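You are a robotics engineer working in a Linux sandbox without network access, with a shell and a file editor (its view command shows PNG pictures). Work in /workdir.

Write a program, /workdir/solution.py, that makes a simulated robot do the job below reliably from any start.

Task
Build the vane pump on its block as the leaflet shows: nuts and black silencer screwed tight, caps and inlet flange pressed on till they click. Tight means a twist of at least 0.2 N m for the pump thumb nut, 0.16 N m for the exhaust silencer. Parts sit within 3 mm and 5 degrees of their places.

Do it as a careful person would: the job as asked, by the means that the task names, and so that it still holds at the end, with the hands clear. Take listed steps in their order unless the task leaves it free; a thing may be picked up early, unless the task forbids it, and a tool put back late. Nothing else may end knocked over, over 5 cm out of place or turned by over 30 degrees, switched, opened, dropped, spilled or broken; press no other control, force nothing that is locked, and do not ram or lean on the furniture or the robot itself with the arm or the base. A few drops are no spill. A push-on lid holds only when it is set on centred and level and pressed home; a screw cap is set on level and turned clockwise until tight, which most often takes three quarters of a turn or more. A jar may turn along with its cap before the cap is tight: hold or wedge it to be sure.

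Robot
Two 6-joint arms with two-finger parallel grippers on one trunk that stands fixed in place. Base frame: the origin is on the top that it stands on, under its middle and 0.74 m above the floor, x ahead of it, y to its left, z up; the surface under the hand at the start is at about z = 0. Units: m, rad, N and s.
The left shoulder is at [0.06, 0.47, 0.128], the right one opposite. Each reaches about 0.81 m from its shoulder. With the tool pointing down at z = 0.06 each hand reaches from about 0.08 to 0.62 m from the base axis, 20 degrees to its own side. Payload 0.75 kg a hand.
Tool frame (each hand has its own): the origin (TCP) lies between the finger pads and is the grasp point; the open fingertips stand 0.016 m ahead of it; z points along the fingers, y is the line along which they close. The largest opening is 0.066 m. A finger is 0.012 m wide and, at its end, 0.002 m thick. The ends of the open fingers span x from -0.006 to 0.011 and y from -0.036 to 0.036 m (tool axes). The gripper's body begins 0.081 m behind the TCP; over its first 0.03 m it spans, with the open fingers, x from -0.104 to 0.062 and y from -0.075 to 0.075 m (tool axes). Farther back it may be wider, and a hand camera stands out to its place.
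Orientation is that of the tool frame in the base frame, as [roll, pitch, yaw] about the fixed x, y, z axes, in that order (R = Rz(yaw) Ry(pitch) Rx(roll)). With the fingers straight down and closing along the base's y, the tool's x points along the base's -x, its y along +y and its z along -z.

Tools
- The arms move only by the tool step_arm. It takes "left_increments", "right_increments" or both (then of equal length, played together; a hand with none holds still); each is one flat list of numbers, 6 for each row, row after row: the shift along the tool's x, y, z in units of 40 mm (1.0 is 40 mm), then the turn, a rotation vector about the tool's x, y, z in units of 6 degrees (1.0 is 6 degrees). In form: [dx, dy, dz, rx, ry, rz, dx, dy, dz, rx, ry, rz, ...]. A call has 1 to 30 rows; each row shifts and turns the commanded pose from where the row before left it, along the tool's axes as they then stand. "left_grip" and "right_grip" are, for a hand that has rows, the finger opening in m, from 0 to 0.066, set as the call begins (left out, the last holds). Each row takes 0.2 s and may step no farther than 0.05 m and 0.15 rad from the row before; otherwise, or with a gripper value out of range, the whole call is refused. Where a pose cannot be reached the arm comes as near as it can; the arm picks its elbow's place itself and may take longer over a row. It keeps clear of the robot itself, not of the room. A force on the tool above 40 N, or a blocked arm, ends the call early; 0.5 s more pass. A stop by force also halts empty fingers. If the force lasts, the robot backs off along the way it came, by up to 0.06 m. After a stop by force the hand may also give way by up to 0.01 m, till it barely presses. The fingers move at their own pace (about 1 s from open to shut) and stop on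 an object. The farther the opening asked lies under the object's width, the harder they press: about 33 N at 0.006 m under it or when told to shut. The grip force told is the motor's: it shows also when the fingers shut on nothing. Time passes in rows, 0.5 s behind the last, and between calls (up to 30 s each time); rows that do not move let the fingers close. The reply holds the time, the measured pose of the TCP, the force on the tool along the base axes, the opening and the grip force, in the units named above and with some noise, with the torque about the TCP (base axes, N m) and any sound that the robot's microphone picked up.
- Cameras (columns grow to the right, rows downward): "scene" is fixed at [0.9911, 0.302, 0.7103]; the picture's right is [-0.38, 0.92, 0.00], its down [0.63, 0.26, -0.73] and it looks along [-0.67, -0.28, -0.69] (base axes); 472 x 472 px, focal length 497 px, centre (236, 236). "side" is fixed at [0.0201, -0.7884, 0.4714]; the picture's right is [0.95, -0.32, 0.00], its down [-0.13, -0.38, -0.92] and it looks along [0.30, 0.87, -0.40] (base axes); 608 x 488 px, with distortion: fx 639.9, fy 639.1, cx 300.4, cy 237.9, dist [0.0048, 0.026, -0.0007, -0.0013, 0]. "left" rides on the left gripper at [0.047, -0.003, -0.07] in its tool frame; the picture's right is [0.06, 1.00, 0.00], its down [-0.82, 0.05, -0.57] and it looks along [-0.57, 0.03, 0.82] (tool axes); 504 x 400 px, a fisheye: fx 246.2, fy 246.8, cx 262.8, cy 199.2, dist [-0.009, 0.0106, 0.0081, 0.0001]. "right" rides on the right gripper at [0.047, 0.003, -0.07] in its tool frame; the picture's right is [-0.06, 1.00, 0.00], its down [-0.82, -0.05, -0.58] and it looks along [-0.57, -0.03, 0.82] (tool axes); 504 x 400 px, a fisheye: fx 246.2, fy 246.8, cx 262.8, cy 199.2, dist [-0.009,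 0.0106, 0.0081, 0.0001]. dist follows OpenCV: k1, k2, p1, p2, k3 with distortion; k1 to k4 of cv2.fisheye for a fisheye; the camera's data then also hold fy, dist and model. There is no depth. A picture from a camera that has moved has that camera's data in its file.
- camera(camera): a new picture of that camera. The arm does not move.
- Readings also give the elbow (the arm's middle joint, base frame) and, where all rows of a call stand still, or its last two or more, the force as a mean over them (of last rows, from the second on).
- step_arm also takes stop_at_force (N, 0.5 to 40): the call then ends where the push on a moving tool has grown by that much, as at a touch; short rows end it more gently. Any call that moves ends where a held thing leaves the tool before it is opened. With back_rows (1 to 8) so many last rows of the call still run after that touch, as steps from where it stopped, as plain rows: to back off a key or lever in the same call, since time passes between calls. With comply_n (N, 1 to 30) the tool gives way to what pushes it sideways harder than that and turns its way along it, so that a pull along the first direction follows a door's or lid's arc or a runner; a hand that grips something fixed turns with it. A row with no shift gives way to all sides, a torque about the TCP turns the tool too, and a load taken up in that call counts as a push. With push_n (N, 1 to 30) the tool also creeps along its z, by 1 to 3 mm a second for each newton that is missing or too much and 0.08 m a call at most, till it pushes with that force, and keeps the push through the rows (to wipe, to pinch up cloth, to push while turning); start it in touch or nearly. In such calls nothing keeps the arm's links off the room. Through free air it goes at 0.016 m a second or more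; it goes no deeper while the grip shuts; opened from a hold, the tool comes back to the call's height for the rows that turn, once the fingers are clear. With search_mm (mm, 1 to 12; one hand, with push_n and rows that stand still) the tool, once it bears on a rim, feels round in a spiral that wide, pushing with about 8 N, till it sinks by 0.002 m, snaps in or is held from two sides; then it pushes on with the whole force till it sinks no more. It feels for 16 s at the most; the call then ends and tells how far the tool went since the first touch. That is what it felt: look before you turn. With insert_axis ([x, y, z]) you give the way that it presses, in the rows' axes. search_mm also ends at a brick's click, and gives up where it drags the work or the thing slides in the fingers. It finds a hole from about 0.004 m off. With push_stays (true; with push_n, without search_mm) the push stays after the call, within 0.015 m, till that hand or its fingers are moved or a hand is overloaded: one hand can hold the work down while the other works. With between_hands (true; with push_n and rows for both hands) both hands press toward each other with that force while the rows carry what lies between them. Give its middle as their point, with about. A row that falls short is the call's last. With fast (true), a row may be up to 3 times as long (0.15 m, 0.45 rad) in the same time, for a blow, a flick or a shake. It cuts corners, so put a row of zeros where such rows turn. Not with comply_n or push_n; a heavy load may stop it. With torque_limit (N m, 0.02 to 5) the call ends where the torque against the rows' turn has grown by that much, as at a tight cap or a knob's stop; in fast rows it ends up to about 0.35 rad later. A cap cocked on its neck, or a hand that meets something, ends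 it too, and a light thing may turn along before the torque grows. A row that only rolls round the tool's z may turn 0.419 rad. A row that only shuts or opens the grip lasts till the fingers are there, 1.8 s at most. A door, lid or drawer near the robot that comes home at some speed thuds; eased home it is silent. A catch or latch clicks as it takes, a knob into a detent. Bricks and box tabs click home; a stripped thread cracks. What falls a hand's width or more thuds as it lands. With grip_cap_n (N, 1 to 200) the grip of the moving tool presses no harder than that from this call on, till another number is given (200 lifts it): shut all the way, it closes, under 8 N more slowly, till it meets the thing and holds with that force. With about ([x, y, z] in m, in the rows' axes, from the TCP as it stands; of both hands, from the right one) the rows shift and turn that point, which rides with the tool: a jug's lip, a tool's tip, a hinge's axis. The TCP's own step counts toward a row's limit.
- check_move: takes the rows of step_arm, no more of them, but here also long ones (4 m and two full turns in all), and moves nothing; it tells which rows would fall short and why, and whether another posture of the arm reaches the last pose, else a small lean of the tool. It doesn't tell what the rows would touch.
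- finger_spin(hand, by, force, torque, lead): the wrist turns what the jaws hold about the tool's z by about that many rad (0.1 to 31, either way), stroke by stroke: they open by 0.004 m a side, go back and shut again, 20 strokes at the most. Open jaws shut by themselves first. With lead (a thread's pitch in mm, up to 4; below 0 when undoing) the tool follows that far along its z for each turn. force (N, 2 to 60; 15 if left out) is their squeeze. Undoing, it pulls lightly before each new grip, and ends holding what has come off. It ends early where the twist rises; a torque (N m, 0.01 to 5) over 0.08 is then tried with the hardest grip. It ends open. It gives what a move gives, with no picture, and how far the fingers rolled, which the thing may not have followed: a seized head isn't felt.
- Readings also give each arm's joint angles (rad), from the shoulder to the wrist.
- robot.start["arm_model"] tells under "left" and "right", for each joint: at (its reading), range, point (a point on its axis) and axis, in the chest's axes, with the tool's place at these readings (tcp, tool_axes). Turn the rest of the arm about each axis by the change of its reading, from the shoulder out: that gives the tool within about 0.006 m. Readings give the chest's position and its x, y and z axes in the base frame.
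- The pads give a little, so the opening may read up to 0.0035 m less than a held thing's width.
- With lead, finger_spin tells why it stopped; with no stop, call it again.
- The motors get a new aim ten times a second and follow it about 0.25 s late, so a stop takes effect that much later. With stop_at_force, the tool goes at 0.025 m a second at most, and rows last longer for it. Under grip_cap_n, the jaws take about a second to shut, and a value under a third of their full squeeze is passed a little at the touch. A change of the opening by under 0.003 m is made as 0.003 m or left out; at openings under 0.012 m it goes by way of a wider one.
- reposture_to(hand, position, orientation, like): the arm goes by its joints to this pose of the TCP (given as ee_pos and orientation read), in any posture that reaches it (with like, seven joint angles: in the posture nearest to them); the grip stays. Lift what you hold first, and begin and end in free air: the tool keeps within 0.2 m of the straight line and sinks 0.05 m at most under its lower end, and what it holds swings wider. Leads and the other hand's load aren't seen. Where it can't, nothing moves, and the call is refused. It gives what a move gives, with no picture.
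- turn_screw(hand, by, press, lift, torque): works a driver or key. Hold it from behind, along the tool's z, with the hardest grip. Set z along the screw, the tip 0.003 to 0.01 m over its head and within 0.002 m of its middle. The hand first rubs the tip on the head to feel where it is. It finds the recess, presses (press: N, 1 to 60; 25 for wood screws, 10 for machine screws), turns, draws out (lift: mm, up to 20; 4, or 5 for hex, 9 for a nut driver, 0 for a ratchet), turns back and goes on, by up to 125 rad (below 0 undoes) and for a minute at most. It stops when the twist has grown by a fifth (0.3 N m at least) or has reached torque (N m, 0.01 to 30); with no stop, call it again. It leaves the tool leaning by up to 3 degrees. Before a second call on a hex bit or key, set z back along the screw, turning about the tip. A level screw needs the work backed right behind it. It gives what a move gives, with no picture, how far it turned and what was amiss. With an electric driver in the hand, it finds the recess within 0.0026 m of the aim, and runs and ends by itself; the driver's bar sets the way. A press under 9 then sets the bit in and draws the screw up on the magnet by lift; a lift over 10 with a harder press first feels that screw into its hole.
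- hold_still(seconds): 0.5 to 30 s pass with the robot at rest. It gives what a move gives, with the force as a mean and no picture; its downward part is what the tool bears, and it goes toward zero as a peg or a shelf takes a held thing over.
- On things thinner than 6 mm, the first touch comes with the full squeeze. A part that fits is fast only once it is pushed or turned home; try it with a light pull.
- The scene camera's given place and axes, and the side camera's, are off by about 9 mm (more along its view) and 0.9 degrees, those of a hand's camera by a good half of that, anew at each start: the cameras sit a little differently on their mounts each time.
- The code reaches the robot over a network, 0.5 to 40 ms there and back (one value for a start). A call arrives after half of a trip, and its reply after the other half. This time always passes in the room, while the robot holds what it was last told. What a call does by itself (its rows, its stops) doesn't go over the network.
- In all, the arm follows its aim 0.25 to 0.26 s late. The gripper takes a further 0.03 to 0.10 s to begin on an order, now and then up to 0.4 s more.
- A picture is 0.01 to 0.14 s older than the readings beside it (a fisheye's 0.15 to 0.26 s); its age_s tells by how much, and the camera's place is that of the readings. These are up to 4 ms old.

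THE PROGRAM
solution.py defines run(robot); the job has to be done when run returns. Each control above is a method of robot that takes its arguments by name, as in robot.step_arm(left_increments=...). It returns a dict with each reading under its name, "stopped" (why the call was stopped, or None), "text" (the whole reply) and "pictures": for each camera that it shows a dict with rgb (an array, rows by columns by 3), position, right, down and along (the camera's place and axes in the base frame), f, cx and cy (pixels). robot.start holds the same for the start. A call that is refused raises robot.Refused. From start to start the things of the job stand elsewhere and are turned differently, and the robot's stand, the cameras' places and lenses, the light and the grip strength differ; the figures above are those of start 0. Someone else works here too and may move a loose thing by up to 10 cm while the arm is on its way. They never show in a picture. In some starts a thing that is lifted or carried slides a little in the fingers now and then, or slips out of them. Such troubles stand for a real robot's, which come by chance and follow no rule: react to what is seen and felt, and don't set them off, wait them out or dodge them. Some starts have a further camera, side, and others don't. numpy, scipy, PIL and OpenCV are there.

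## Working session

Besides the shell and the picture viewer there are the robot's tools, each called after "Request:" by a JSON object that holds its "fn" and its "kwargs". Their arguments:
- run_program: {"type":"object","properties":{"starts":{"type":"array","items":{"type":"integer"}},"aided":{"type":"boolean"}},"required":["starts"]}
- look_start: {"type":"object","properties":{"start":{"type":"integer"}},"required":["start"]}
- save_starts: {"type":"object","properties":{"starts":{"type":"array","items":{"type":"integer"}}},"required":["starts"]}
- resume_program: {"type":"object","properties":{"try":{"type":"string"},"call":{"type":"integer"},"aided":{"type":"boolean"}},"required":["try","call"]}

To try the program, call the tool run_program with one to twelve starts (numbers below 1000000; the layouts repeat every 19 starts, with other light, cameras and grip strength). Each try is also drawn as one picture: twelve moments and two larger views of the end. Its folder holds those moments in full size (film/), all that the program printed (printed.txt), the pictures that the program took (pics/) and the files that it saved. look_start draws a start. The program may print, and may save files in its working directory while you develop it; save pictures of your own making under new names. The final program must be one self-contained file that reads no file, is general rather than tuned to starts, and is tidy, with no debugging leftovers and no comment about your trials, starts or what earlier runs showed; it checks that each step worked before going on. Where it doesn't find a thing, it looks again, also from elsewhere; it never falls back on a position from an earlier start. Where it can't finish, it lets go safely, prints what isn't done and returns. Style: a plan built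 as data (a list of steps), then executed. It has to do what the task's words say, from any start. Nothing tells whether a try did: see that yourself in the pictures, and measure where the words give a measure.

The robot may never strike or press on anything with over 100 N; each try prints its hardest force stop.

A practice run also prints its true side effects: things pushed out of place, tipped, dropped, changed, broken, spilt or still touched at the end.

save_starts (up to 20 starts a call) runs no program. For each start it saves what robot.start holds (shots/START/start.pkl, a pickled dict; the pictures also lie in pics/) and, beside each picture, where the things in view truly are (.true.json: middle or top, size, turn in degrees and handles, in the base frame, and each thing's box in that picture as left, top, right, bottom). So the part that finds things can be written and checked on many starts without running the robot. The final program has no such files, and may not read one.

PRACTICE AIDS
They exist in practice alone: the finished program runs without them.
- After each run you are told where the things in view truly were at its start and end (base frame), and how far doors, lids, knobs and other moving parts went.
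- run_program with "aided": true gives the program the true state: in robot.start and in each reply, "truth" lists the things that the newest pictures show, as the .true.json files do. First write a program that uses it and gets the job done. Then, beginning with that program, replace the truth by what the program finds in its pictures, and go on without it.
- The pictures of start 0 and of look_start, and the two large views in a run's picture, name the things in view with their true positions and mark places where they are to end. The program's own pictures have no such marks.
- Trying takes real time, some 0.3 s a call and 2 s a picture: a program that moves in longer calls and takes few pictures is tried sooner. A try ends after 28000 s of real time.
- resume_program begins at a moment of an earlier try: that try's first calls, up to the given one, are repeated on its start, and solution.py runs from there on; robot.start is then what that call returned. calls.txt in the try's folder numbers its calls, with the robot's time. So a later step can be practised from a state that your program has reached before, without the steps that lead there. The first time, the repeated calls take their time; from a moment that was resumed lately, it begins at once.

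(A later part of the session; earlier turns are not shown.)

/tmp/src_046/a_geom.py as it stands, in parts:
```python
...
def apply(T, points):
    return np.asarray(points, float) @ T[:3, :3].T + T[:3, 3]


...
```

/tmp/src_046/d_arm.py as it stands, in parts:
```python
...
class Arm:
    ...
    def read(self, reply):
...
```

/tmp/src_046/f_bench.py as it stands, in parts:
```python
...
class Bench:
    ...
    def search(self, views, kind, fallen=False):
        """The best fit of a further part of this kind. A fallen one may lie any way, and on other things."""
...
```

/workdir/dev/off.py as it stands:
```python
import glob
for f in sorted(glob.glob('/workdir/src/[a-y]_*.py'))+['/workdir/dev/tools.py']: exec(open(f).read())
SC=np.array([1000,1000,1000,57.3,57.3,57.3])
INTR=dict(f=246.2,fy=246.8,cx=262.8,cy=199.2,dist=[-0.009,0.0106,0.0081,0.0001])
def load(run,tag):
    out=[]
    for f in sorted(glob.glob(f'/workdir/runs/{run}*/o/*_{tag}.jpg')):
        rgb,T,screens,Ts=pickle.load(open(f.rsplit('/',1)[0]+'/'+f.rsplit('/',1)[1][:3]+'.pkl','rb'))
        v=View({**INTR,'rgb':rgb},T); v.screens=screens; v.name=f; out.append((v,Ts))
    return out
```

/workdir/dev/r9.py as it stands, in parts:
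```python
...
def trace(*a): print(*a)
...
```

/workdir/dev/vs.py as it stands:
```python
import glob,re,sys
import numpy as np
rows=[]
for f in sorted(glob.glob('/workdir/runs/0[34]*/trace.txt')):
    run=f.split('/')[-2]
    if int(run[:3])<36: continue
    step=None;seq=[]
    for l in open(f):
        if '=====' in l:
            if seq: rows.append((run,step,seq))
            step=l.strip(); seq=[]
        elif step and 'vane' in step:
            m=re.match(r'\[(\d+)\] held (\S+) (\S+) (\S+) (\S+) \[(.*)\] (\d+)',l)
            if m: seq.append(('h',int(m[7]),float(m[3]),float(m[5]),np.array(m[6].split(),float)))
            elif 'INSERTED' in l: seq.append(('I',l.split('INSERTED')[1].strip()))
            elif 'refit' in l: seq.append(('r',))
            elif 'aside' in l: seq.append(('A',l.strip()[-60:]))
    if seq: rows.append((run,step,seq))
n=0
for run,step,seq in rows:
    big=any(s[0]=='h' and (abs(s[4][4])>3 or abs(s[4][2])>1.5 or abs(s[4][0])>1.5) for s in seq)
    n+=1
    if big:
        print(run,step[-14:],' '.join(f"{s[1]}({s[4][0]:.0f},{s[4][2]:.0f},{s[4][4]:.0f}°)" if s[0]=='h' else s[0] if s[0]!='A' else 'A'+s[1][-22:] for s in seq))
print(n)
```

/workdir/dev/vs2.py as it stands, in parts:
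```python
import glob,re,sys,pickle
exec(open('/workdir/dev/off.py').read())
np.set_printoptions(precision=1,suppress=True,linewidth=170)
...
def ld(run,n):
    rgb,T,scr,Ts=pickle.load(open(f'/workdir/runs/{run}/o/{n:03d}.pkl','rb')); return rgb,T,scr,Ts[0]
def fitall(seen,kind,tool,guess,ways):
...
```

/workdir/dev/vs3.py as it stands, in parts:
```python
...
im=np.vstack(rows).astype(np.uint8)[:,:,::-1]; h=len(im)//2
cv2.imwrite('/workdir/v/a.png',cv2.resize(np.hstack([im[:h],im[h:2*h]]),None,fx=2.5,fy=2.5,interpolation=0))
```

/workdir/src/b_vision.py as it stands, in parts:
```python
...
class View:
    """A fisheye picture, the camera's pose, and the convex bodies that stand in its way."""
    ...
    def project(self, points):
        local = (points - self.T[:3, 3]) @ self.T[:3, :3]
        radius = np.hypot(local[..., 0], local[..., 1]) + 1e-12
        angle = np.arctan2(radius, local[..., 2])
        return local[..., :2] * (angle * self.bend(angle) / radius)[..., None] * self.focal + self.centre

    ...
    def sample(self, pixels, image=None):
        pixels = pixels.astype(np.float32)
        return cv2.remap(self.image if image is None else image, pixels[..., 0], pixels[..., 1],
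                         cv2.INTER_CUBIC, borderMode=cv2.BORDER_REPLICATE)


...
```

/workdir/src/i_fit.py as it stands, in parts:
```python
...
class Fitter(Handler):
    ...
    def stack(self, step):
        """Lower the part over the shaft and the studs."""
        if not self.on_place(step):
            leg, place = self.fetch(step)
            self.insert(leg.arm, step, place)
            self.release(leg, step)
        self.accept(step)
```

Request:
{"fn": "run_program", "kwargs": {"starts": [254,255,256,257,258,259,260,261,262,263], "aided": true}}

```text
start 254: the program ran to its end; ended at 2297 s after 1173 calls; force stops 0; side effects: none; picture: runs/047_start254/film.png
truly, at the start (base frame, m): tall rotor middle [0.252, -0.106, 0.015], turned 23.0 degrees; tall stator middle [0.214, 0.329, 0.015], turned -10.0 degrees; dividing plate middle [0.263, 0.209, 0.005], turned -105.0 degrees; short rotor middle [0.352, -0.311, 0.01], turned 164.0 degrees; short stator middle [0.174, -0.233, 0.01], turned 2.0 degrees; end plate middle [0.495, -0.182, 0.006], turned -79.0 degrees; brown vane middle [0.24, 0.104, 0.019], turned -90.0 degrees; brown vane middle [0.24, 0.068, 0.019], turned -90.0 degrees; black vane middle [0.24, 0.032, 0.014], turned -90.0 degrees; black vane middle [0.24, -0.004, 0.014], turned -90.0 degrees; pump thumb nut middle [0.309, -0.064, 0.009], turned -109.0 degrees; pump thumb nut middle [0.337, -0.125, 0.009], turned -97.0 degrees; shaft cap middle [0.419, 0.191, 0.009], turned 170.0 degrees; inlet flange middle [0.432, 0.285, 0.015], turned -106.0 degrees; ballast cap middle [0.107, 0.08, 0.009], turned 138.0 degrees; exhaust silencer middle [0.46, 0.36, 0.016], turned -25.0 degrees
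truly, at the end (base frame, m): tall rotor middle [0.39, 0.056, 0.049], turned 89.0 degrees; tall stator middle [0.39, 0.05, 0.049], turned -90.0 degrees; dividing plate middle [0.39, 0.049, 0.069], turned -90.0 degrees; short rotor middle [0.39, 0.056, 0.084], turned 90.0 degrees; short stator middle [0.39, 0.051, 0.084], turned -90.0 degrees; end plate middle [0.39, 0.05, 0.1], turned -90.0 degrees; brown vane middle [0.376, 0.056, 0.049], turned 91.0 degrees; brown vane middle [0.405, 0.056, 0.049], turned -90.0 degrees; black vane middle [0.404, 0.056, 0.084], turned -90.0 degrees; black vane middle [0.376, 0.056, 0.084], turned 90.0 degrees; pump thumb nut middle [0.39, 0.008, 0.115], turned 27.0 degrees; pump thumb nut middle [0.39, 0.092, 0.115], turned 57.0 degrees; shaft cap middle [0.39, 0.056, 0.117], turned 139.0 degrees; inlet flange middle [0.318, 0.101, 0.047], turned -120.0 degrees; ballast cap middle [0.318, 0.05, 0.041], turned 33.0 degrees; exhaust silencer middle [0.318, -0.001, 0.052], turned -26.0 degrees
The pump is built.

start 255: the program ran to its end; ended at 3051 s after 1437 calls; force stops 0; side effects: none; picture: runs/047_start255/film.png
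truly, at the start (base frame, m): tall rotor middle [0.159, 0.133, 0.015], turned 172.0 degrees; tall stator middle [0.18, 0.353, 0.015], turned 22.0 degrees; dividing plate middle [0.408, 0.345, 0.005], turned 58.0 degrees; short rotor middle [0.241, -0.283, 0.01], turned -71.0 degrees; short stator middle [0.302, -0.136, 0.01], turned -68.0 degrees; end plate middle [0.428, -0.225, 0.006], turned 107.0 degrees; brown vane middle [0.24, 0.104, 0.019], turned -90.0 degrees; brown vane middle [0.24, 0.068, 0.019], turned -90.0 degrees; black vane middle [0.24, 0.032, 0.014], turned -90.0 degrees; black vane middle [0.24, -0.004, 0.014], turned -90.0 degrees; pump thumb nut middle [0.508, -0.004, 0.009], turned -135.0 degrees; pump thumb nut middle [0.504, -0.149, 0.009], turned 134.0 degrees; shaft cap middle [0.425, -0.115, 0.009], turned 68.0 degrees; inlet flange middle [0.382, 0.241, 0.015], turned -49.0 degrees; ballast cap middle [0.281, 0.249, 0.009], turned -171.0 degrees; exhaust silencer middle [0.502, 0.217, 0.016], turned 49.0 degrees
truly, at the end (base frame, m): tall rotor middle [0.39, 0.056, 0.049], turned -89.0 degrees; tall stator middle [0.391, 0.049, 0.049], turned -90.0 degrees; dividing plate middle [0.39, 0.051, 0.069], turned -90.0 degrees; short rotor middle [0.39, 0.056, 0.084], turned -88.0 degrees; short stator middle [0.39, 0.05, 0.084], turned -90.0 degrees; end plate middle [0.39, 0.05, 0.1], turned -90.0 degrees; brown vane middle [0.376, 0.055, 0.049], turned 90.0 degrees; brown vane middle [0.404, 0.056, 0.049], turned -89.0 degrees; black vane middle [0.404, 0.056, 0.084], turned -87.0 degrees; black vane middle [0.375, 0.055, 0.084], turned 92.0 degrees; pump thumb nut middle [0.39, 0.008, 0.115], turned -170.0 degrees; pump thumb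 nut middle [0.39, 0.092, 0.115], turned -48.0 degrees; shaft cap middle [0.39, 0.056, 0.117], turned 73.0 degrees; inlet flange middle [0.318, 0.101, 0.047], turned 38.0 degrees; ballast cap middle [0.318, 0.05, 0.041], turned -126.0 degrees; exhaust silencer middle [0.318, -0.001, 0.052], turned -11.0 degrees
stack the short rotor: the short rotor isn't between the fingers
stack the end plate: the end plate isn't between the fingers
press the inlet flange: the inlet flange isn't between the fingers
The pump is built.

start 256: the program ran to its end; ended at 2272 s after 1168 calls; force stops 0; side effects: none; picture: runs/047_start256/film.png
truly, at the start (base frame, m): tall rotor middle [0.389, 0.095, 0.015], turned -93.0 degrees; tall stator middle [0.241, 0.212, 0.015], turned 32.0 degrees; dividing plate middle [0.417, 0.247, 0.005], turned 95.0 degrees; short rotor middle [0.223, -0.197, 0.01], turned 82.0 degrees; short stator middle [0.3, -0.416, 0.01], turned -158.0 degrees; end plate middle [0.273, -0.304, 0.006], turned 29.0 degrees; brown vane middle [0.24, 0.004, 0.019], turned -90.0 degrees; brown vane middle [0.24, -0.032, 0.019], turned -90.0 degrees; black vane middle [0.24, -0.068, 0.014], turned -90.0 degrees; black vane middle [0.24, -0.104, 0.014], turned -90.0 degrees; pump thumb nut middle [0.422, -0.183, 0.009], turned 63.0 degrees; pump thumb nut middle [0.556, -0.37, 0.009], turned 178.0 degrees; shaft cap middle [0.166, -0.066, 0.009], turned 111.0 degrees; inlet flange middle [0.465, 0.09, 0.015], turned -138.0 degrees; ballast cap middle [0.083, -0.013, 0.009], turned -153.0 degrees; exhaust silencer middle [0.503, -0.033, 0.016], turned -155.0 degrees
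truly, at the end (base frame, m): tall rotor middle [0.39, -0.044, 0.049], turned -89.0 degrees; tall stator middle [0.39, -0.05, 0.049], turned -90.0 degrees; dividing plate middle [0.39, -0.049, 0.069], turned -90.0 degrees; short rotor middle [0.39, -0.044, 0.084], turned 90.0 degrees; short stator middle [0.39, -0.05, 0.084], turned -90.0 degrees; end plate middle [0.39, -0.05, 0.1], turned -90.0 degrees; brown vane middle [0.376, -0.044, 0.049], turned 91.0 degrees; brown vane middle [0.404, -0.043, 0.049], turned -84.0 degrees; black vane middle [0.404, -0.044, 0.084], turned -90.0 degrees; black vane middle [0.376, -0.044, 0.084], turned 90.0 degrees; pump thumb nut middle [0.39, -0.092, 0.115], turned -162.0 degrees; pump thumb nut middle [0.39, -0.008, 0.115], turned -27.0 degrees; shaft cap middle [0.39, -0.044, 0.117], turned 128.0 degrees; inlet flange middle [0.318, 0.001, 0.047], turned -138.0 degrees; ballast cap middle [0.318, -0.05, 0.041], turned -93.0 degrees; exhaust silencer middle [0.318, -0.101, 0.052], turned 93.0 degrees
The pump is built.

start 257: the program ran to its end; ended at 2092 s after 1128 calls; force stops 0; side effects: none; picture: runs/047_start257/film.png
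truly, at the start (base frame, m): tall rotor middle [0.518, 0.284, 0.015], turned 57.0 degrees; tall stator middle [0.156, 0.145, 0.015], turned 119.0 degrees; dividing plate middle [0.31, 0.18, 0.005], turned -36.0 degrees; short rotor middle [0.102, -0.282, 0.01], turned -114.0 degrees; short stator middle [0.227, -0.384, 0.01], turned 93.0 degrees; end plate middle [0.42, -0.317, 0.006], turned -118.0 degrees; brown vane middle [0.19, -0.046, 0.019], turned -90.0 degrees; brown vane middle [0.19, -0.082, 0.019], turned -90.0 degrees; black vane middle [0.19, -0.118, 0.014], turned -90.0 degrees; black vane middle [0.19, -0.154, 0.014], turned -90.0 degrees; pump thumb nut middle [0.339, -0.481, 0.009], turned 49.0 degrees; pump thumb nut middle [0.436, -0.193, 0.009], turned -150.0 degrees; shaft cap middle [0.447, -0.028, 0.009], turned 155.0 degrees; inlet flange middle [0.26, 0.077, 0.015], turned 90.0 degrees; ballast cap middle [0.441, -0.093, 0.009], turned 150.0 degrees; exhaust silencer middle [0.266, 0.046, 0.016], turned 100.0 degrees
truly, at the end (base frame, m): tall rotor middle [0.34, -0.094, 0.049], turned 90.0 degrees; tall stator middle [0.34, -0.1, 0.049], turned -89.0 degrees; dividing plate middle [0.34, -0.1, 0.069], turned -90.0 degrees; short rotor middle [0.34, -0.094, 0.084], turned -90.0 degrees; short stator middle [0.34, -0.1, 0.084], turned -90.0 degrees; end plate middle [0.34, -0.101, 0.1], turned -90.0 degrees; brown vane middle [0.325, -0.094, 0.049], turned 90.0 degrees; brown vane middle [0.355, -0.095, 0.049], turned -91.0 degrees; black vane middle [0.354, -0.094, 0.084], turned -86.0 degrees; black vane middle [0.326, -0.093, 0.084], turned 90.0 degrees; pump thumb nut middle [0.34, -0.058, 0.115], turned -130.0 degrees; pump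 thumb nut middle [0.34, -0.142, 0.115], turned -9.0 degrees; shaft cap middle [0.34, -0.094, 0.117], turned -162.0 degrees; inlet flange middle [0.268, -0.049, 0.047], turned 135.0 degrees; ballast cap middle [0.268, -0.1, 0.041], turned -29.0 degrees; exhaust silencer middle [0.268, -0.151, 0.052], turned -170.0 degrees
The pump is built.

start 258: the program ran to its end; ended at 2274 s after 1190 calls; force stops 3, the hardest at 40 N; side effects: none; picture: runs/047_start258/film.png
truly, at the start (base frame, m): tall rotor middle [0.077, -0.203, 0.015], turned 140.0 degrees; tall stator middle [0.169, 0.248, 0.015], turned 2.0 degrees; dividing plate middle [0.45, 0.233, 0.005], turned -90.0 degrees; short rotor middle [0.519, -0.137, 0.01], turned -47.0 degrees; short stator middle [0.211, -0.382, 0.01], turned 100.0 degrees; end plate middle [0.434, -0.253, 0.006], turned 180.0 degrees; brown vane middle [0.24, 0.004, 0.019], turned -90.0 degrees; brown vane middle [0.24, -0.032, 0.019], turned -90.0 degrees; black vane middle [0.24, -0.068, 0.014], turned -90.0 degrees; black vane middle [0.24, -0.104, 0.014], turned -90.0 degrees; pump thumb nut middle [0.304, -0.308, 0.009], turned 135.0 degrees; pump thumb nut middle [0.481, -0.013, 0.009], turned 138.0 degrees; shaft cap middle [0.406, -0.489, 0.009], turned 116.0 degrees; inlet flange middle [0.337, 0.254, 0.015], turned 114.0 degrees; ballast cap middle [0.326, 0.103, 0.009], turned -141.0 degrees; exhaust silencer middle [0.165, 0.03, 0.016], turned -124.0 degrees
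truly, at the end (base frame, m): tall rotor middle [0.39, -0.044, 0.049], turned 90.0 degrees; tall stator middle [0.389, -0.051, 0.049], turned -90.0 degrees; dividing plate middle [0.391, -0.05, 0.069], turned -90.0 degrees; short rotor middle [0.39, -0.044, 0.084], turned -90.0 degrees; short stator middle [0.391, -0.05, 0.084], turned -90.0 degrees; end plate middle [0.39, -0.051, 0.1], turned -90.0 degrees; brown vane middle [0.376, -0.044, 0.049], turned 88.0 degrees; brown vane middle [0.404, -0.044, 0.049], turned -92.0 degrees; black vane middle [0.405, -0.044, 0.084], turned -90.0 degrees; black vane middle [0.376, -0.044, 0.084], turned 90.0 degrees; pump thumb nut middle [0.39, -0.092, 0.115], turned -102.0 degrees; pump thumb nut middle [0.39, -0.008, 0.115], turned 56.0 degrees; shaft cap middle [0.39, -0.044, 0.117], turned -154.0 degrees; inlet flange middle [0.318, 0.001, 0.047], turned 123.0 degrees; ballast cap middle [0.318, -0.05, 0.042], turned 40.0 degrees; exhaust silencer middle [0.318, -0.101, 0.052], turned -157.0 degrees
The pump is built.

start 259: the program ran to its end; ended at 2110 s after 1134 calls; force stops 1, the hardest at 40 N; side effects: none; picture: runs/047_start259/film.png
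truly, at the start (base frame, m): tall rotor middle [0.331, 0.254, 0.015], turned -161.0 degrees; tall stator middle [0.15, 0.324, 0.015], turned 48.0 degrees; dividing plate middle [0.485, 0.464, 0.005], turned -89.0 degrees; short rotor middle [0.264, 0.226, 0.01], turned -67.0 degrees; short stator middle [0.426, -0.234, 0.01], turned 150.0 degrees; end plate middle [0.269, -0.113, 0.006], turned 80.0 degrees; brown vane middle [0.14, 0.154, 0.019], turned -90.0 degrees; brown vane middle [0.14, 0.118, 0.019], turned -90.0 degrees; black vane middle [0.14, 0.082, 0.014], turned -90.0 degrees; black vane middle [0.14, 0.046, 0.014], turned -90.0 degrees; pump thumb nut middle [0.387, -0.006, 0.009], turned -120.0 degrees; pump thumb nut middle [0.146, -0.055, 0.009], turned -75.0 degrees; shaft cap middle [0.348, -0.069, 0.009], turned 93.0 degrees; inlet flange middle [0.394, 0.166, 0.015], turned -128.0 degrees; ballast cap middle [0.099, 0.209, 0.009], turned -15.0 degrees; exhaust silencer middle [0.253, 0.368, 0.016], turned 161.0 degrees
truly, at the end (base frame, m): tall rotor middle [0.29, 0.106, 0.049], turned -90.0 degrees; tall stator middle [0.29, 0.1, 0.049], turned -89.0 degrees; dividing plate middle [0.29, 0.1, 0.069], turned -90.0 degrees; short rotor middle [0.29, 0.106, 0.084], turned -90.0 degrees; short stator middle [0.29, 0.1, 0.084], turned -90.0 degrees; end plate middle [0.29, 0.101, 0.1], turned -90.0 degrees; brown vane middle [0.275, 0.106, 0.049], turned 90.0 degrees; brown vane middle [0.304, 0.106, 0.049], turned -90.0 degrees; black vane middle [0.304, 0.106, 0.084], turned -91.0 degrees; black vane middle [0.276, 0.106, 0.084], turned 90.0 degrees; pump thumb nut middle [0.29, 0.058, 0.115], turned -9.0 degrees; pump thumb nut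 middle [0.29, 0.142, 0.115], turned 46.0 degrees; shaft cap middle [0.29, 0.106, 0.117], turned 64.0 degrees; inlet flange middle [0.218, 0.151, 0.047], turned -158.0 degrees; ballast cap middle [0.218, 0.1, 0.042], turned 60.0 degrees; exhaust silencer middle [0.218, 0.049, 0.052], turned 57.0 degrees
stack the tall stator: the left arm was stopped: out of reach
The pump is built.

start 260: the program ran to its end; ended at 2166 s after 1140 calls; force stops 0; side effects: none; picture: runs/047_start260/film.png
truly, at the start (base frame, m): tall rotor middle [0.107, -0.009, 0.015], turned 123.0 degrees; tall stator middle [0.253, 0.204, 0.015], turned 77.0 degrees; dividing plate middle [0.21, 0.327, 0.005], turned 165.0 degrees; short rotor middle [0.374, -0.363, 0.01], turned 0.0 degrees; short stator middle [0.479, -0.305, 0.01], turned 84.0 degrees; end plate middle [0.3, -0.221, 0.006], turned -82.0 degrees; brown vane middle [0.19, 0.054, 0.019], turned -90.0 degrees; brown vane middle [0.19, 0.018, 0.019], turned -90.0 degrees; black vane middle [0.19, -0.018, 0.014], turned -90.0 degrees; black vane middle [0.19, -0.054, 0.014], turned -90.0 degrees; pump thumb nut middle [0.47, -0.144, 0.009], turned 164.0 degrees; pump thumb nut middle [0.08, -0.166, 0.009], turned -30.0 degrees; shaft cap middle [0.194, -0.255, 0.009], turned 153.0 degrees; inlet flange middle [0.398, 0.168, 0.015], turned 30.0 degrees; ballast cap middle [0.067, 0.095, 0.009], turned -36.0 degrees; exhaust silencer middle [0.446, -0.08, 0.016], turned 158.0 degrees
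truly, at the end (base frame, m): tall rotor middle [0.34, 0.006, 0.049], turned 90.0 degrees; tall stator middle [0.34, -0.001, 0.049], turned -89.0 degrees; dividing plate middle [0.34, -0.001, 0.069], turned -90.0 degrees; short rotor middle [0.34, 0.006, 0.084], turned 90.0 degrees; short stator middle [0.34, -0.001, 0.084], turned -90.0 degrees; end plate middle [0.34, -0.001, 0.1], turned -90.0 degrees; brown vane middle [0.324, 0.005, 0.049], turned 90.0 degrees; brown vane middle [0.355, 0.006, 0.049], turned -89.0 degrees; black vane middle [0.355, 0.005, 0.084], turned -90.0 degrees; black vane middle [0.326, 0.006, 0.084], turned 91.0 degrees; pump thumb nut middle [0.34, -0.042, 0.115], turned -65.0 degrees; pump thumb nut middle [0.34, 0.042, 0.115], turned 179.0 degrees; shaft cap middle [0.34, 0.006, 0.117], turned -176.0 degrees; inlet flange middle [0.268, 0.051, 0.047], turned 30.0 degrees; ballast cap middle [0.268, 0.0, 0.041], turned 103.0 degrees; exhaust silencer middle [0.268, -0.051, 0.052], turned 34.0 degrees
The pump is built.

start 261: the program ran to its end; ended at 2281 s after 1182 calls; force stops 0; side effects: none; picture: runs/047_start261/film.png
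truly, at the start (base frame, m): tall rotor middle [0.182, 0.197, 0.015], turned -130.0 degrees; tall stator middle [0.019, 0.214, 0.015], turned 81.0 degrees; dividing plate middle [0.237, 0.328, 0.005], turned 75.0 degrees; short rotor middle [0.33, -0.029, 0.01], turned -118.0 degrees; short stator middle [0.021, -0.131, 0.01], turned -3.0 degrees; end plate middle [0.158, -0.247, 0.006], turned -2.0 degrees; brown vane middle [0.09, 0.054, 0.019], turned -90.0 degrees; brown vane middle [0.09, 0.018, 0.019], turned -90.0 degrees; black vane middle [0.09, -0.018, 0.014], turned -90.0 degrees; black vane middle [0.09, -0.054, 0.014], turned -90.0 degrees; pump thumb nut middle [0.325, -0.233, 0.009], turned -97.0 degrees; pump thumb nut middle [0.195, -0.365, 0.009], turned 96.0 degrees; shaft cap middle [0.383, -0.28, 0.009], turned -30.0 degrees; inlet flange middle [0.336, 0.05, 0.015], turned -46.0 degrees; ballast cap middle [0.399, 0.342, 0.009], turned -103.0 degrees; exhaust silencer middle [0.329, -0.152, 0.016], turned 32.0 degrees
truly, at the end (base frame, m): tall rotor middle [0.24, 0.006, 0.049], turned -90.0 degrees; tall stator middle [0.24, -0.001, 0.049], turned -90.0 degrees; dividing plate middle [0.24, 0.0, 0.069], turned -90.0 degrees; short rotor middle [0.24, 0.006, 0.084], turned -90.0 degrees; short stator middle [0.24, 0.0, 0.084], turned -90.0 degrees; end plate middle [0.24, 0.0, 0.1], turned -90.0 degrees; brown vane middle [0.256, 0.006, 0.049], turned -90.0 degrees; brown vane middle [0.226, 0.005, 0.049], turned 90.0 degrees; black vane middle [0.225, 0.007, 0.084], turned 90.0 degrees; black vane middle [0.255, 0.007, 0.084], turned -90.0 degrees; pump thumb nut middle [0.24, -0.042, 0.115], turned 39.0 degrees; pump thumb nut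 middle [0.24, 0.042, 0.115], turned -128.0 degrees; shaft cap middle [0.24, 0.006, 0.117], turned 15.0 degrees; inlet flange middle [0.168, 0.051, 0.047], turned -91.0 degrees; ballast cap middle [0.168, 0.0, 0.041], turned 61.0 degrees; exhaust silencer middle [0.168, -0.051, 0.052], turned -23.0 degrees
The pump is built.

start 262: the program ran to its end; ended at 2163 s after 1140 calls; force stops 0; side effects: none; picture: runs/047_start262/film.png
truly, at the start (base frame, m): tall rotor middle [0.178, 0.258, 0.015], turned 104.0 degrees; tall stator middle [0.364, 0.149, 0.015], turned -72.0 degrees; dividing plate middle [0.445, 0.327, 0.005], turned 94.0 degrees; short rotor middle [0.199, -0.284, 0.01], turned 36.0 degrees; short stator middle [0.297, -0.39, 0.01], turned 163.0 degrees; end plate middle [0.333, -0.264, 0.006], turned -134.0 degrees; brown vane middle [0.24, 0.004, 0.019], turned -90.0 degrees; brown vane middle [0.24, -0.032, 0.019], turned -90.0 degrees; black vane middle [0.24, -0.068, 0.014], turned -90.0 degrees; black vane middle [0.24, -0.104, 0.014], turned -90.0 degrees; pump thumb nut middle [0.439, -0.403, 0.009], turned 67.0 degrees; pump thumb nut middle [0.468, -0.321, 0.009], turned 86.0 degrees; shaft cap middle [0.472, -0.097, 0.009], turned 97.0 degrees; inlet flange middle [0.481, 0.238, 0.015], turned -13.0 degrees; ballast cap middle [0.26, 0.106, 0.009], turned -80.0 degrees; exhaust silencer middle [0.187, 0.065, 0.016], turned -162.0 degrees
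truly, at the end (base frame, m): tall rotor middle [0.39, -0.044, 0.049], turned 90.0 degrees; tall stator middle [0.39, -0.051, 0.049], turned -90.0 degrees; dividing plate middle [0.39, -0.05, 0.069], turned -90.0 degrees; short rotor middle [0.39, -0.044, 0.084], turned 90.0 degrees; short stator middle [0.39, -0.05, 0.084], turned -90.0 degrees; end plate middle [0.39, -0.049, 0.1], turned -90.0 degrees; brown vane middle [0.376, -0.044, 0.049], turned 91.0 degrees; brown vane middle [0.405, -0.044, 0.049], turned -90.0 degrees; black vane middle [0.404, -0.044, 0.084], turned -90.0 degrees; black vane middle [0.375, -0.045, 0.084], turned 90.0 degrees; pump thumb nut middle [0.39, -0.008, 0.115], turned -135.0 degrees; pump thumb nut middle [0.39, -0.092, 0.115], turned -156.0 degrees; shaft cap middle [0.39, -0.044, 0.118], turned 68.0 degrees; inlet flange middle [0.318, 0.001, 0.047], turned -29.0 degrees; ballast cap middle [0.318, -0.05, 0.041], turned -136.0 degrees; exhaust silencer middle [0.318, -0.101, 0.052], turned -4.0 degrees
The pump is built.

start 263: the program ran to its end; ended at 1968 s after 1065 calls; force stops 0; side effects: none; picture: runs/047_start263/film.png
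truly, at the start (base frame, m): tall rotor middle [0.224, 0.382, 0.015], turned 163.0 degrees; tall stator middle [0.217, 0.202, 0.015], turned 170.0 degrees; dividing plate middle [0.356, 0.453, 0.005], turned 67.0 degrees; short rotor middle [0.446, -0.322, 0.01], turned 10.0 degrees; short stator middle [0.276, -0.348, 0.01], turned 175.0 degrees; end plate middle [0.294, -0.214, 0.006], turned 172.0 degrees; brown vane middle [0.19, 0.104, 0.019], turned -90.0 degrees; brown vane middle [0.19, 0.068, 0.019], turned -90.0 degrees; black vane middle [0.19, 0.032, 0.014], turned -90.0 degrees; black vane middle [0.19, -0.004, 0.014], turned -90.0 degrees; pump thumb nut middle [0.355, 0.231, 0.009], turned 80.0 degrees; pump thumb nut middle [0.44, 0.176, 0.009], turned 47.0 degrees; shaft cap middle [0.403, -0.097, 0.009], turned -116.0 degrees; inlet flange middle [0.396, 0.284, 0.015], turned -7.0 degrees; ballast cap middle [0.391, 0.178, 0.009], turned 153.0 degrees; exhaust silencer middle [0.123, 0.05, 0.016], turned 152.0 degrees
truly, at the end (base frame, m): tall rotor middle [0.34, 0.056, 0.049], turned -89.0 degrees; tall stator middle [0.341, 0.05, 0.049], turned -90.0 degrees; dividing plate middle [0.34, 0.05, 0.069], turned -90.0 degrees; short rotor middle [0.34, 0.056, 0.084], turned 89.0 degrees; short stator middle [0.34, 0.05, 0.084], turned -90.0 degrees; end plate middle [0.34, 0.049, 0.1], turned -90.0 degrees; brown vane middle [0.325, 0.055, 0.049], turned 90.0 degrees; brown vane middle [0.354, 0.056, 0.049], turned -89.0 degrees; black vane middle [0.354, 0.056, 0.084], turned -90.0 degrees; black vane middle [0.326, 0.056, 0.084], turned 89.0 degrees; pump thumb nut middle [0.34, 0.092, 0.115], turned 152.0 degrees; pump thumb nut middle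 [0.34, 0.008, 0.115], turned 123.0 degrees; shaft cap middle [0.34, 0.056, 0.118], turned -88.0 degrees; inlet flange middle [0.268, 0.101, 0.047], turned -24.0 degrees; ballast cap middle [0.268, 0.05, 0.041], turned -135.0 degrees; exhaust silencer middle [0.268, -0.001, 0.052], turned 5.0 degrees
The pump is built.
```

```bash
cd /workdir; for r in 256 257; do grep -e "=====" -e aside -e drawn -e pinch -e "rotor 0" -e INSERTED -e "inspect b" runs/047_start$r/trace.txt | sed -n '/slot the/,/stack the end/p' | cut -c1-230 | sed -E 's/  +/ /g'; echo; done
```

```text
[149] ===== 2 slot the brown vane 347.9
[176] INSERTED [ 0.45 0.66 -1.53 0.13 -0.2 0.06]
[176] aside 0.55 [('tall ro', -90.0, 0), ('brown v', -90.0, 0)]
[177] drawn -0.28 0.27
[178] drawn -0.28 0.34
[179] drawn -0.28 0.25
[180] drawn -0.28 0.33
[184] pinch 0.0 [('tall ro', -89.0, 0), ('brown v', -84.0, 0)]
[188] inspect brown vane 0.0 0.0 0 [0. 0. 0. 0. 0. 0.] [0.] False 33
[190] inspect brown vane 0.53 1.0 4 [-0.35 0.78 0.37 -0.04 -0.02 0.14] [2.3] True 35
[190] rotor 0.95 [28.99 6.36 35.21 -0.03 0. 1.04] [('tall ro', -89.0, 0), ('brown v', -84.0, 0)]
[190] ===== 3 slot the brown vane 419.6
[217] INSERTED [ 0.19 0.08 -2.93 0.05 0.06 -0.05]
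[217] aside 0.01 [('tall ro', -89.0, 0), ('brown v', 91.0, 0), ('brown v', -84.0, 0)]
[221] pinch 0.0 [('tall ro', -89.0, 0), ('brown v', 91.0, 0), ('brown v', -84.0, 0)]
[225] inspect brown vane 0.0 0.0 0 [ 0.26 -0. -0.3 0. 0.01 0. ] [0.] True 46
[229] inspect brown vane 0.65 1.0 5 [ 0.51 0.36 0.08 -0.02 0.03 -0.51] [3.4] True 48
[229] rotor 0.94 [28.96 6.49 35.55 -0.03 -0. 1.14] [('tall ro', -89.0, 0), ('brown v', 91.0, 0), ('brown v', -84.0, 0)]
[229] ===== 4 stack the dividing plate 495.2
[262] INSERTED [-0.24 0.39 33.18 -0.17 -0.34 0.3 ]
[271] INSERTED [-0.45 0.54 -0.19 0.19 -0.01 0.16]
[276] ===== 5 stack the short rotor 578.3
[282] refit short rotor 0.82 1.0 [-0.11 0.7 -0.01 0.05 0.01 -0.94] 64
[284] refit short rotor 0.74 1.0 [ 0.08 0.08 -0.33 0.11 -0.1 -0.38] 65
[306] INSERTED [-0.27 -0.29 -0.03 -0.12 0.27 -0.06]
[311] inspect short rotor 0.91 0.68 33 [-0.35 -0.35 0.09 0.08 -0.12 -0.4 ] [30.1 29. 25.4 4.1 5. 2.1 3. 2.4 2. 2.2] False 74
[311] ===== 6 stack the short stator 641.4
[343] INSERTED [ 0.22 -0.25 -0.09 0.22 0.09 -0.08]
[348] rotor 0.93 [28.9 5.43 74.93 0.01 0. -0.53] [('tall ro', -89.0, 0), ('short r', 90.0, 0), ('brown v', 91.0, 0), ('brown v', -84.0, 0)]
[348] ===== 7 slot the black vane 701.0
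[375] INSERTED [-0.21 0.87 -1.8 0.21 0.06 0.05]
[375] aside 0.16 [('tall ro', -89.0, 0), ('short r', 90.0, 0), ('brown v', 91.0, 0), ('brown v', -84.0, 0), ('black v', -91.0, 0)]
[379] pinch 0.0 [('tall ro', -89.0, 0), ('short r', 91.0, 0), ('brown v', 91.0, 0), ('brown v', -84.0, 0), ('black v', -91.0, 0)]
[383] inspect black vane 0.83 0.47 3 [ 0.16 0.33 0.22 -0.01 0. 0.04] [2.8] True 96
[385] inspect black vane 0.66 1.0 5 [-0.47 0.85 0.34 -0.03 -0.02 -0.05] [3.4] True 98
[385] rotor 0.96 [28.86 6.04 75.09 -0.01 0.01 0.35] [('tall ro', -89.0, 0), ('short r', 91.0, 0), ('brown v', 91.0, 0), ('brown v', -84.0, 0), ('black v', -91.0, 0)]
[385] ===== 8 slot the black vane 762.3
[411] INSERTED [-0.28 1.2 -2.75 0.12 -0.1 -0.25]
[411] aside -1.25 [('tall ro', -89.0, 0), ('short r', 93.0, 0), ('brown v', 91.0, 0), ('brown v', -84.0, 0), ('black v', -90.0, 0), ('black v', 90.0, 1)]
[412] drawn 0.62 0.96
[416] pinch 0.0 [('tall ro', -89.0, 0), ('short r', 90.0, 0), ('brown v', 91.0, 0), ('brown v', -84.0, 0), ('black v', -90.0, 0), ('black v', 90.0, 0)]
[420] inspect black vane 0.81 0.62 4 [-0.59 0.43 1.02 -0.01 -0.02 0.25] [3.2] True 109
[420] rotor 0.93 [29.49 6.34 74.83 -0.01 0.04 0.02] [('tall ro', -89.0, 0), ('short r', 90.0, 0), ('brown v', 91.0, 0), ('brown v', -84.0, 0), ('black v', -90.0, 0), ('black v', 90.0, 0)]
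[420] ===== 9 stack the end plate 820.0

[182] ===== 2 slot the brown vane 436.4
[208] INSERTED [ 0.54 0.69 -2.97 -0. 0.08 0.02]
[208] aside 0.08 [('tall ro', 90.0, 0), ('brown v', -90.0, 0)]
[212] pinch 0.0 [('tall ro', 90.0, 0), ('brown v', -91.0, 0)]
[216] inspect brown vane 0.94 0.47 4 [ 0.17 -0.16 0.12 0.01 0.01 0.01] [3.5] True 39
[218] inspect brown vane 0.55 1.0 4 [-0.21 0.14 0.37 -0.01 -0.01 -0.21] [2.4] True 41
[218] rotor 0.96 [29.06 5.58 34.47 0.02 0. -0.05] [('tall ro', 90.0, 0), ('brown v', -91.0, 0)]
[218] ===== 3 slot the brown vane 491.8
[246] INSERTED [-0.03 -0.18 -3.99 -0.21 0.05 -0.18]
[246] aside -0.22 [('tall ro', 90.0, 0), ('brown v', 90.0, 1), ('brown v', -91.0, 0)]
[250] pinch 0.0 [('tall ro', 90.0, 0), ('brown v', 90.0, 0), ('brown v', -91.0, 0)]
[254] inspect brown vane 0.84 0.35 3 [-0. -0.44 -0.01 0.02 -0. 0.18] [2.1] True 52
[258] inspect brown vane 0.75 1.0 6 [ 0.39 -0.34 0.22 0.02 0.02 0.07] [4.5] True 54
[258] rotor 0.94 [29.09 5.69 34.59 0.02 0. 0.21] [('tall ro', 90.0, 0), ('brown v', 90.0, 0), ('brown v', -91.0, 0)]
[258] ===== 4 stack the dividing plate 563.5
[290] INSERTED [ 0.32 -0.34 0.14 -0.48 -0.29 -0.16]
[295] ===== 5 stack the short rotor 629.5
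[301] refit short rotor 0.86 0.99 [-0.25 -1. 0.36 -0.03 -0.01 -0.25] 66
[303] refit short rotor 0.8 0.99 [-0.15 -0.04 -0.09 -0.02 -0.02 -0.12] 67
[327] INSERTED [-0.05 -0.13 -0.21 -0.3 0.09 0.7 ]
[332] inspect short rotor 0.91 0.74 35 [-0.04 0.04 -0.06 0.09 -0.01 2.55] [31.8 30.3 26.6 3.8 5.8 3.6 2.7 2.9 2.1 2.4] False 76
[332] ===== 6 stack the short stator 692.5
[366] INSERTED [ 0.16 0.43 -0.03 -0.03 0.06 0.1 ]
[371] rotor 0.98 [29.15 5.79 74.73 0.02 -0. 2.8 ] [('tall ro', 90.0, 0), ('short r', -87.0, 0), ('brown v', 90.0, 0), ('brown v', -91.0, 0)]
[371] ===== 7 slot the black vane 756.3
[396] INSERTED [ 0.18 -0.32 -2.55 0.05 -0.13 -0.18]
[396] aside 0.19 [('tall ro', 90.0, 0), ('short r', -87.0, 0), ('brown v', 90.0, 0), ('brown v', -91.0, 0), ('black v', -87.0, 0)]
[400] pinch 0.0 [('tall ro', 90.0, 0), ('short r', -87.0, 0), ('brown v', 90.0, 0), ('brown v', -91.0, 0), ('black v', -85.0, 0)]
[404] inspect black vane 0.71 0.62 4 [-0.17 0.57 -0.21 -0.02 -0. 0.46] [2.5] True 98
[404] rotor 0.96 [29.04 5.89 74.53 0.01 -0.01 2.73] [('tall ro', 90.0, 0), ('short r', -87.0, 0), ('brown v', 90.0, 0), ('brown v', -91.0, 0), ('black v', -85.0, 0)]
[404] ===== 8 slot the black vane 804.1
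[430] INSERTED [-1.68 -0.54 8.63 -0.32 0.3 -0.18]
[452] INSERTED [ 0.28 0.18 -3.12 0.07 -0.02 -0.26]
[452] aside -1.0 [('tall ro', 90.0, 0), ('short r', -87.0, 0), ('brown v', 90.0, 0), ('brown v', -91.0, 0), ('black v', -85.0, 0), ('black v', 93.0, 0)]
[453] drawn 0.5 0.88
[457] pinch 0.0 [('tall ro', 90.0, 0), ('short r', -90.0, 0), ('brown v', 90.0, 0), ('brown v', -91.0, 0), ('black v', -86.0, 0), ('black v', 90.0, 0)]
[461] inspect black vane 0.73 0.71 4 [-0.59 1.18 1.05 -0.04 -0.02 0.09] [3.2] True 116
[461] rotor 0.95 [29.49 6.5 74.49 -0. 0.01 0.84] [('tall ro', 90.0, 0), ('short r', -90.0, 0), ('brown v', 90.0, 0), ('brown v', -91.0, 0), ('black v', -86.0, 0), ('black v', 90.0, 0)]
[461] ===== 9 stack the end plate 891.0
```

```bash
cd /workdir; sed -i 's/0\[34\]\*/047*/' dev/vs.py; python3 dev/vs.py | cut -c1-260; grep -h "drawn\|aside" runs/047*/trace.txt | cut -c1-40 | awk '{printf "%s", ($2=="aside"?"\n" $3 ":" : " " $4)}' | tr '\n' '|'
```

```text
047_start257 own vane 491.8 r r 44(-1,2,0°) 45(-0,0,1°) 47(0,0,0°) 49(0,0,-0°) I A('brown v', -91.0, 0)]
047_start258 ack vane 815.4 r r 111(-1,1,0°) 112(-1,3,-0°) 114(-0,0,0°) 116(0,0,0°) I A ('black v', 90.0, 1)]
047_start259 own vane 371.0 r r 27(-0,1,0°) 28(0,0,-0°) 30(0,0,0°) 32(-0,-0,-0°) I 34(0,-1,3°) 35(-0,0,-0°) 37(-0,-0,0°) 39(-0,0,0°) I A('brown v', -90.0, 0)]
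047_start262 own vane 440.9 r r 45(-1,3,0°) 46(-0,0,-0°) 48(0,0,0°) 50(0,-0,-0°) I A('brown v', -90.0, 0)]
047_start262 ack vane 707.4 r r 91(-1,2,0°) 92(0,0,0°) 94(0,0,0°) 96(0,0,0°) I A('black v', -90.0, 0)]
047_start263 ack vane 728.1 r r 95(1,2,-0°) 96(-0,0,0°) 98(0,0,-0°) 100(-0,-0,-0°) I A ('black v', 89.0, 0)]
40
|-0.52: -0.4 -0.18|0.08:|0.47: 0.42 0.47 0.67 -0.01|0.28:|0.82: 0.38 0.56 0.06|1.12: -1.31 -0.89|1.17: 0.24 0.76 0.69 0.5|-0.55: -0.79 -0.82 -0.91 -0.91|0.55: 0.27 0.34 0.25 0.33|0.01:|0.16:|-1.25: 0.96|0.08:|-0.22:|0.19:|-1.0: 0.88|-1.09: -0.9 -0.55 -0.2 0.77|0.62: -0.19|-1.04: 0.23|-0.47: 0.05|0.28:|-0.35: -0.45 0.5|0.25:|0.14:|-1.48: 0.22|1.14: -0.66|-0.35: -0.76 -0.48 -1.65 -1.36|1.12: -0.66|0.14:|0.39: -1.03 -0.83 -0.06|-1.05: -1.01 -1.03 -0.02 -0.46|0.64: -0.06|0.81: 0.76 -0.17|0.12:|0.35: -0.34|0.11:|-1.15: 0.71|0.64: -0.24|1.31: -0.68|-0.04:
```

```bash
cd /workdir; cat > dev/yaw.py <<'E'
import glob,re,sys,ast
w=lambda y:int((y+180)%180-90)
for f in sorted(glob.glob(f'/workdir/runs/{sys.argv[1]}*/trace.txt')):
    out=[];a=None
    for l in open(f):
        if '=====' in l: step=l
        m=re.search(r"(\[\('.*\)\])\s*$",l)
        if not m or 'vane' not in step: continue
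        t=ast.literal_eval(m[1]); brown='brown' in step
        s='r%d'%[w(y) for n,y,_ in t if n==('tall ro' if brown else 'short r')][0] if any(n==('tall ro' if brown else 'short r') for n,_,_ in t) else 'r?'
        s+=''.join('%+d'%w(y) for n,y,_ in t if n==('brown v' if brown else 'black v'))
        if ' aside ' in l: a=s
        elif ' rotor ' in l and a: out.append(f'{a:>9} > {s:9}'); a=None
    print(f.split('/')[-2],'|'.join(out))
E
python3 dev/yaw.py '04[0257]'
```

```text
Traceback (most recent call last):
  File "/workdir/dev/yaw.py", line 8, in <module>
    if not m or 'vane' not in step: continue
                              ^^^^
NameError: name 'step' is not defined
```

```bash
cd /workdir; sed -i 's/out=\[\];a=None/out=[];a=None;step=""/' dev/yaw.py; python3 dev/yaw.py '04[0257]'
```

```text
040_start239      r0+0 > r0+0     |   r0+0+0 > r0+0+0   |     r0-1 > r0+2     |   r0+2+0 > r0+2-3   
040_start240     r-1+1 > r1-1     |   r1+1-1 > r1+2-1   |     r1+0 > r-3-4    |  r-3-4-3 > r1-3+2   
040_start241     r-1+0 > r-1+0    |  r-1-1+0 > r1+1+0   |    r-1+0 > r0-5     |   r0-5+0 > r0-5-1   
040_start242      r0+0 > r0+0     |   r0+1+0 > r2+0+0   |     r1+3 > r1+3     |   r0+1+2 > r3+0+2   
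040_start243      r2+0 > r0+0     |   r0+0+0 > r0+0+0   |     r0+0 > r0+0     |   r0+0-1 > r0+0+1   
040_start244     r-5-4 > r-2-1    |  r-1-2-1 > r-1+0-1  |    r-1+0 > r0+0     |   r0+0+0 > r1+0-3   
040_start245      r0+1 > r0+0     |   r0+0+0 > r2+2+1   |     r0+0 > r0+4     |   r1+4+1 > r1+4+1   
040_start246      r0+0 > r0-1     |   r0+0-1 > r0-1-1   |    r-1+0 > r0+0     |   r0+0-1 > r0+0-1   
042_start247      r0+0 > r0+1     |   r0+0+1 > r0+0+1   |     r0-1 > r0+0     |   r1+0+0 > r1+0+0   
042_start248      r0+0 > r0-1     |  r-1+0-1 > r0+0+0   |     r0+0 > r-1+5    |   r0+3-1 > r0+3-1   
042_start250     r-5-5 > r-1+0    |  r-2-1+0 > r0+0+0   |    r-2-2 > r1+0     |   r0+1+1 > r2+1+3   
042_start251      r0+0 > r0+0     |   r1+1+0 > r1+1+0   |     r0+0 > r0+0     |   r1+0+0 > r2+1+2   
042_start252      r1+0 > r1+1     |   r0+1+1 > r0+0+1   |     r0+0 > r0+2     |   r0+2+0 > r0+2+0   
042_start253     r-5-5 > r-1-2    |  r-2-2-2 > r0+0-1   |     r1+0 > r-1+0    |  r-1+0-1 > r-1+0-3  
045_start308      r0+0 > r0+0     |   r0+0+0 > r0+0+0   |     r0+0 > r-1+0    |  r-1-1-1 > r0-1+0   
045_start310      r0+0 > r0+0     |   r1+1+1 > r1+1+1   
045_start312      r1+0 > r1-2     |   r1+1-1 > r1+0-1   |     r0+0 > r1-1     |   r1+0+1 > r1+0+1   
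047_start254      r0+0 > r0+0     |  r-1+1+0 > r-1+1+0  |     r1+0 > r0+0     |   r0+0+0 > r0+0+0   
047_start255      r0+0 > r0+0     |   r0+0+0 > r1+0+1   |     r1+0 > r0+4     |   r1+4+0 > r2+3+2   
047_start256      r0+0 > r1+6     |   r1+1+6 > r1+1+6   |     r0-1 > r1-1     |   r3+0+0 > r0+0+0   
047_start257      r0+0 > r0-1     |   r0+0-1 > r0+0-1   |     r3+3 > r3+5     |   r3+5+3 > r0+4+0   
047_start258     r-5-5 > r-2-2    |  r-2-2-2 > r0-2-2   |    r-1+0 > r0+0     |   r0+0+0 > r0+0+0   
047_start259      r0+0 > r0+1     |   r0+0+0 > r0+0+0   |     r0+0 > r0-1     |   r0-1+0 > r0-1+0   
047_start260     r-1+0 > r0+0     |  r-1+0+1 > r0+0+1   |    r-1+0 > r-3+0    |  r-3+0-2 > r0-1+1   
047_start261     r-1+0 > r-1+0    |   r0+0+0 > r0+0+0   |     r0+0 > r0+0     |   r0+0+0 > r0+0+0   
047_start262      r1+1 > r0+0     |   r0+1+0 > r0+1+0   |    r-1+0 > r-1+0    |   r0+0+0 > r0+0+0   
047_start263      r0+0 > r1+1     |   r0+1+0 > r1+0+1   |     r1+1 > r-1+0    |  r-1+0-1 > r-1+0-1  
```

```bash
cd /workdir; grep -h "inspect black" runs/047_start255/trace.txt runs/040_start241/trace.txt runs/040_start245/trace.txt| cut -c1-110; cat > dev/crop3.py <<'E'
import pickle,glob,sys
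exec(open('/workdir/dev/off.py').read())
# rectified top view about the part's top: crop3.py height_mm run:n,...
ims=[]
for a in sys.argv[1:]:
    run,ns=a.split(':')
    for n in map(int,ns.split(',')):
        rgb,T,scr,Ts=pickle.load(open(f'/workdir/runs/{run}/o/{n:03d}.pkl','rb')); v=View({**INTR,'rgb':rgb},T)
        h=0.019 if Ts[0][2,3]>0.06 else 0.029
        g=np.stack(np.meshgrid(np.linspace(-.012,.012,400),np.linspace(-.009,.009,300)),-1); P=np.dstack([g,np.full(g.shape[:2],h)])
        im=v.sample(v.project(apply(Ts[0],P)),rgb.astype(np.float32)); im=(255*(im.clip(0,255)/255)**0.6).astype(np.uint8)[:,:,::-1].copy()
        cv2.putText(im,f'{run[-3:]} {n}',(3,14),0,0.5,(0,255,255)); ims.append(im)
while len(ims)%4: ims.append(0*ims[0])
cv2.imwrite('/workdir/v/a.png',np.vstack([np.hstack(ims[i:i+4]) for i in range(0,len(ims),4)]))
E
```

```text
[455] inspect black vane 0.57 0.59 3 [ 0.61  0.89  0.95 -0.03  0.02  0.12] [1.6] True 107
[495] inspect black vane 0.5 0.62 3 [ 0.11 -1.03  0.12  0.04  0.    0.24] [1.3] True 118
[459] inspect black vane 0.78 0.59 4 [ 0.46 -0.54  0.67  0.02  0.01 -0.14] [3.] True 97
[494] inspect black vane 0.72 0.47 3 [-0.16  0.29  0.19 -0.01 -0.   -0.1 ] [2.1] True 108
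[498] inspect black vane 0.6 1.0 5 [ 0.38  0.12  0.27 -0.    0.01 -0.15] [2.9] True 110
[391] inspect black vane 0.55 0.59 3 [ 0.52  0.24  0.83 -0.01  0.01  0.15] [1.5] True 96
[425] inspect black vane 0.7 0.59 4 [ 0.32 -0.17 -0.25  0.01  0.01 -0.08] [2.5] True 107
```

```bash
cd /workdir; python3 dev/crop3.py 047_start256:35,48,98,109 047_start257:41,54,98,116 047_start255:107,118 040_start241:97,110
```

```text
(no output)
```

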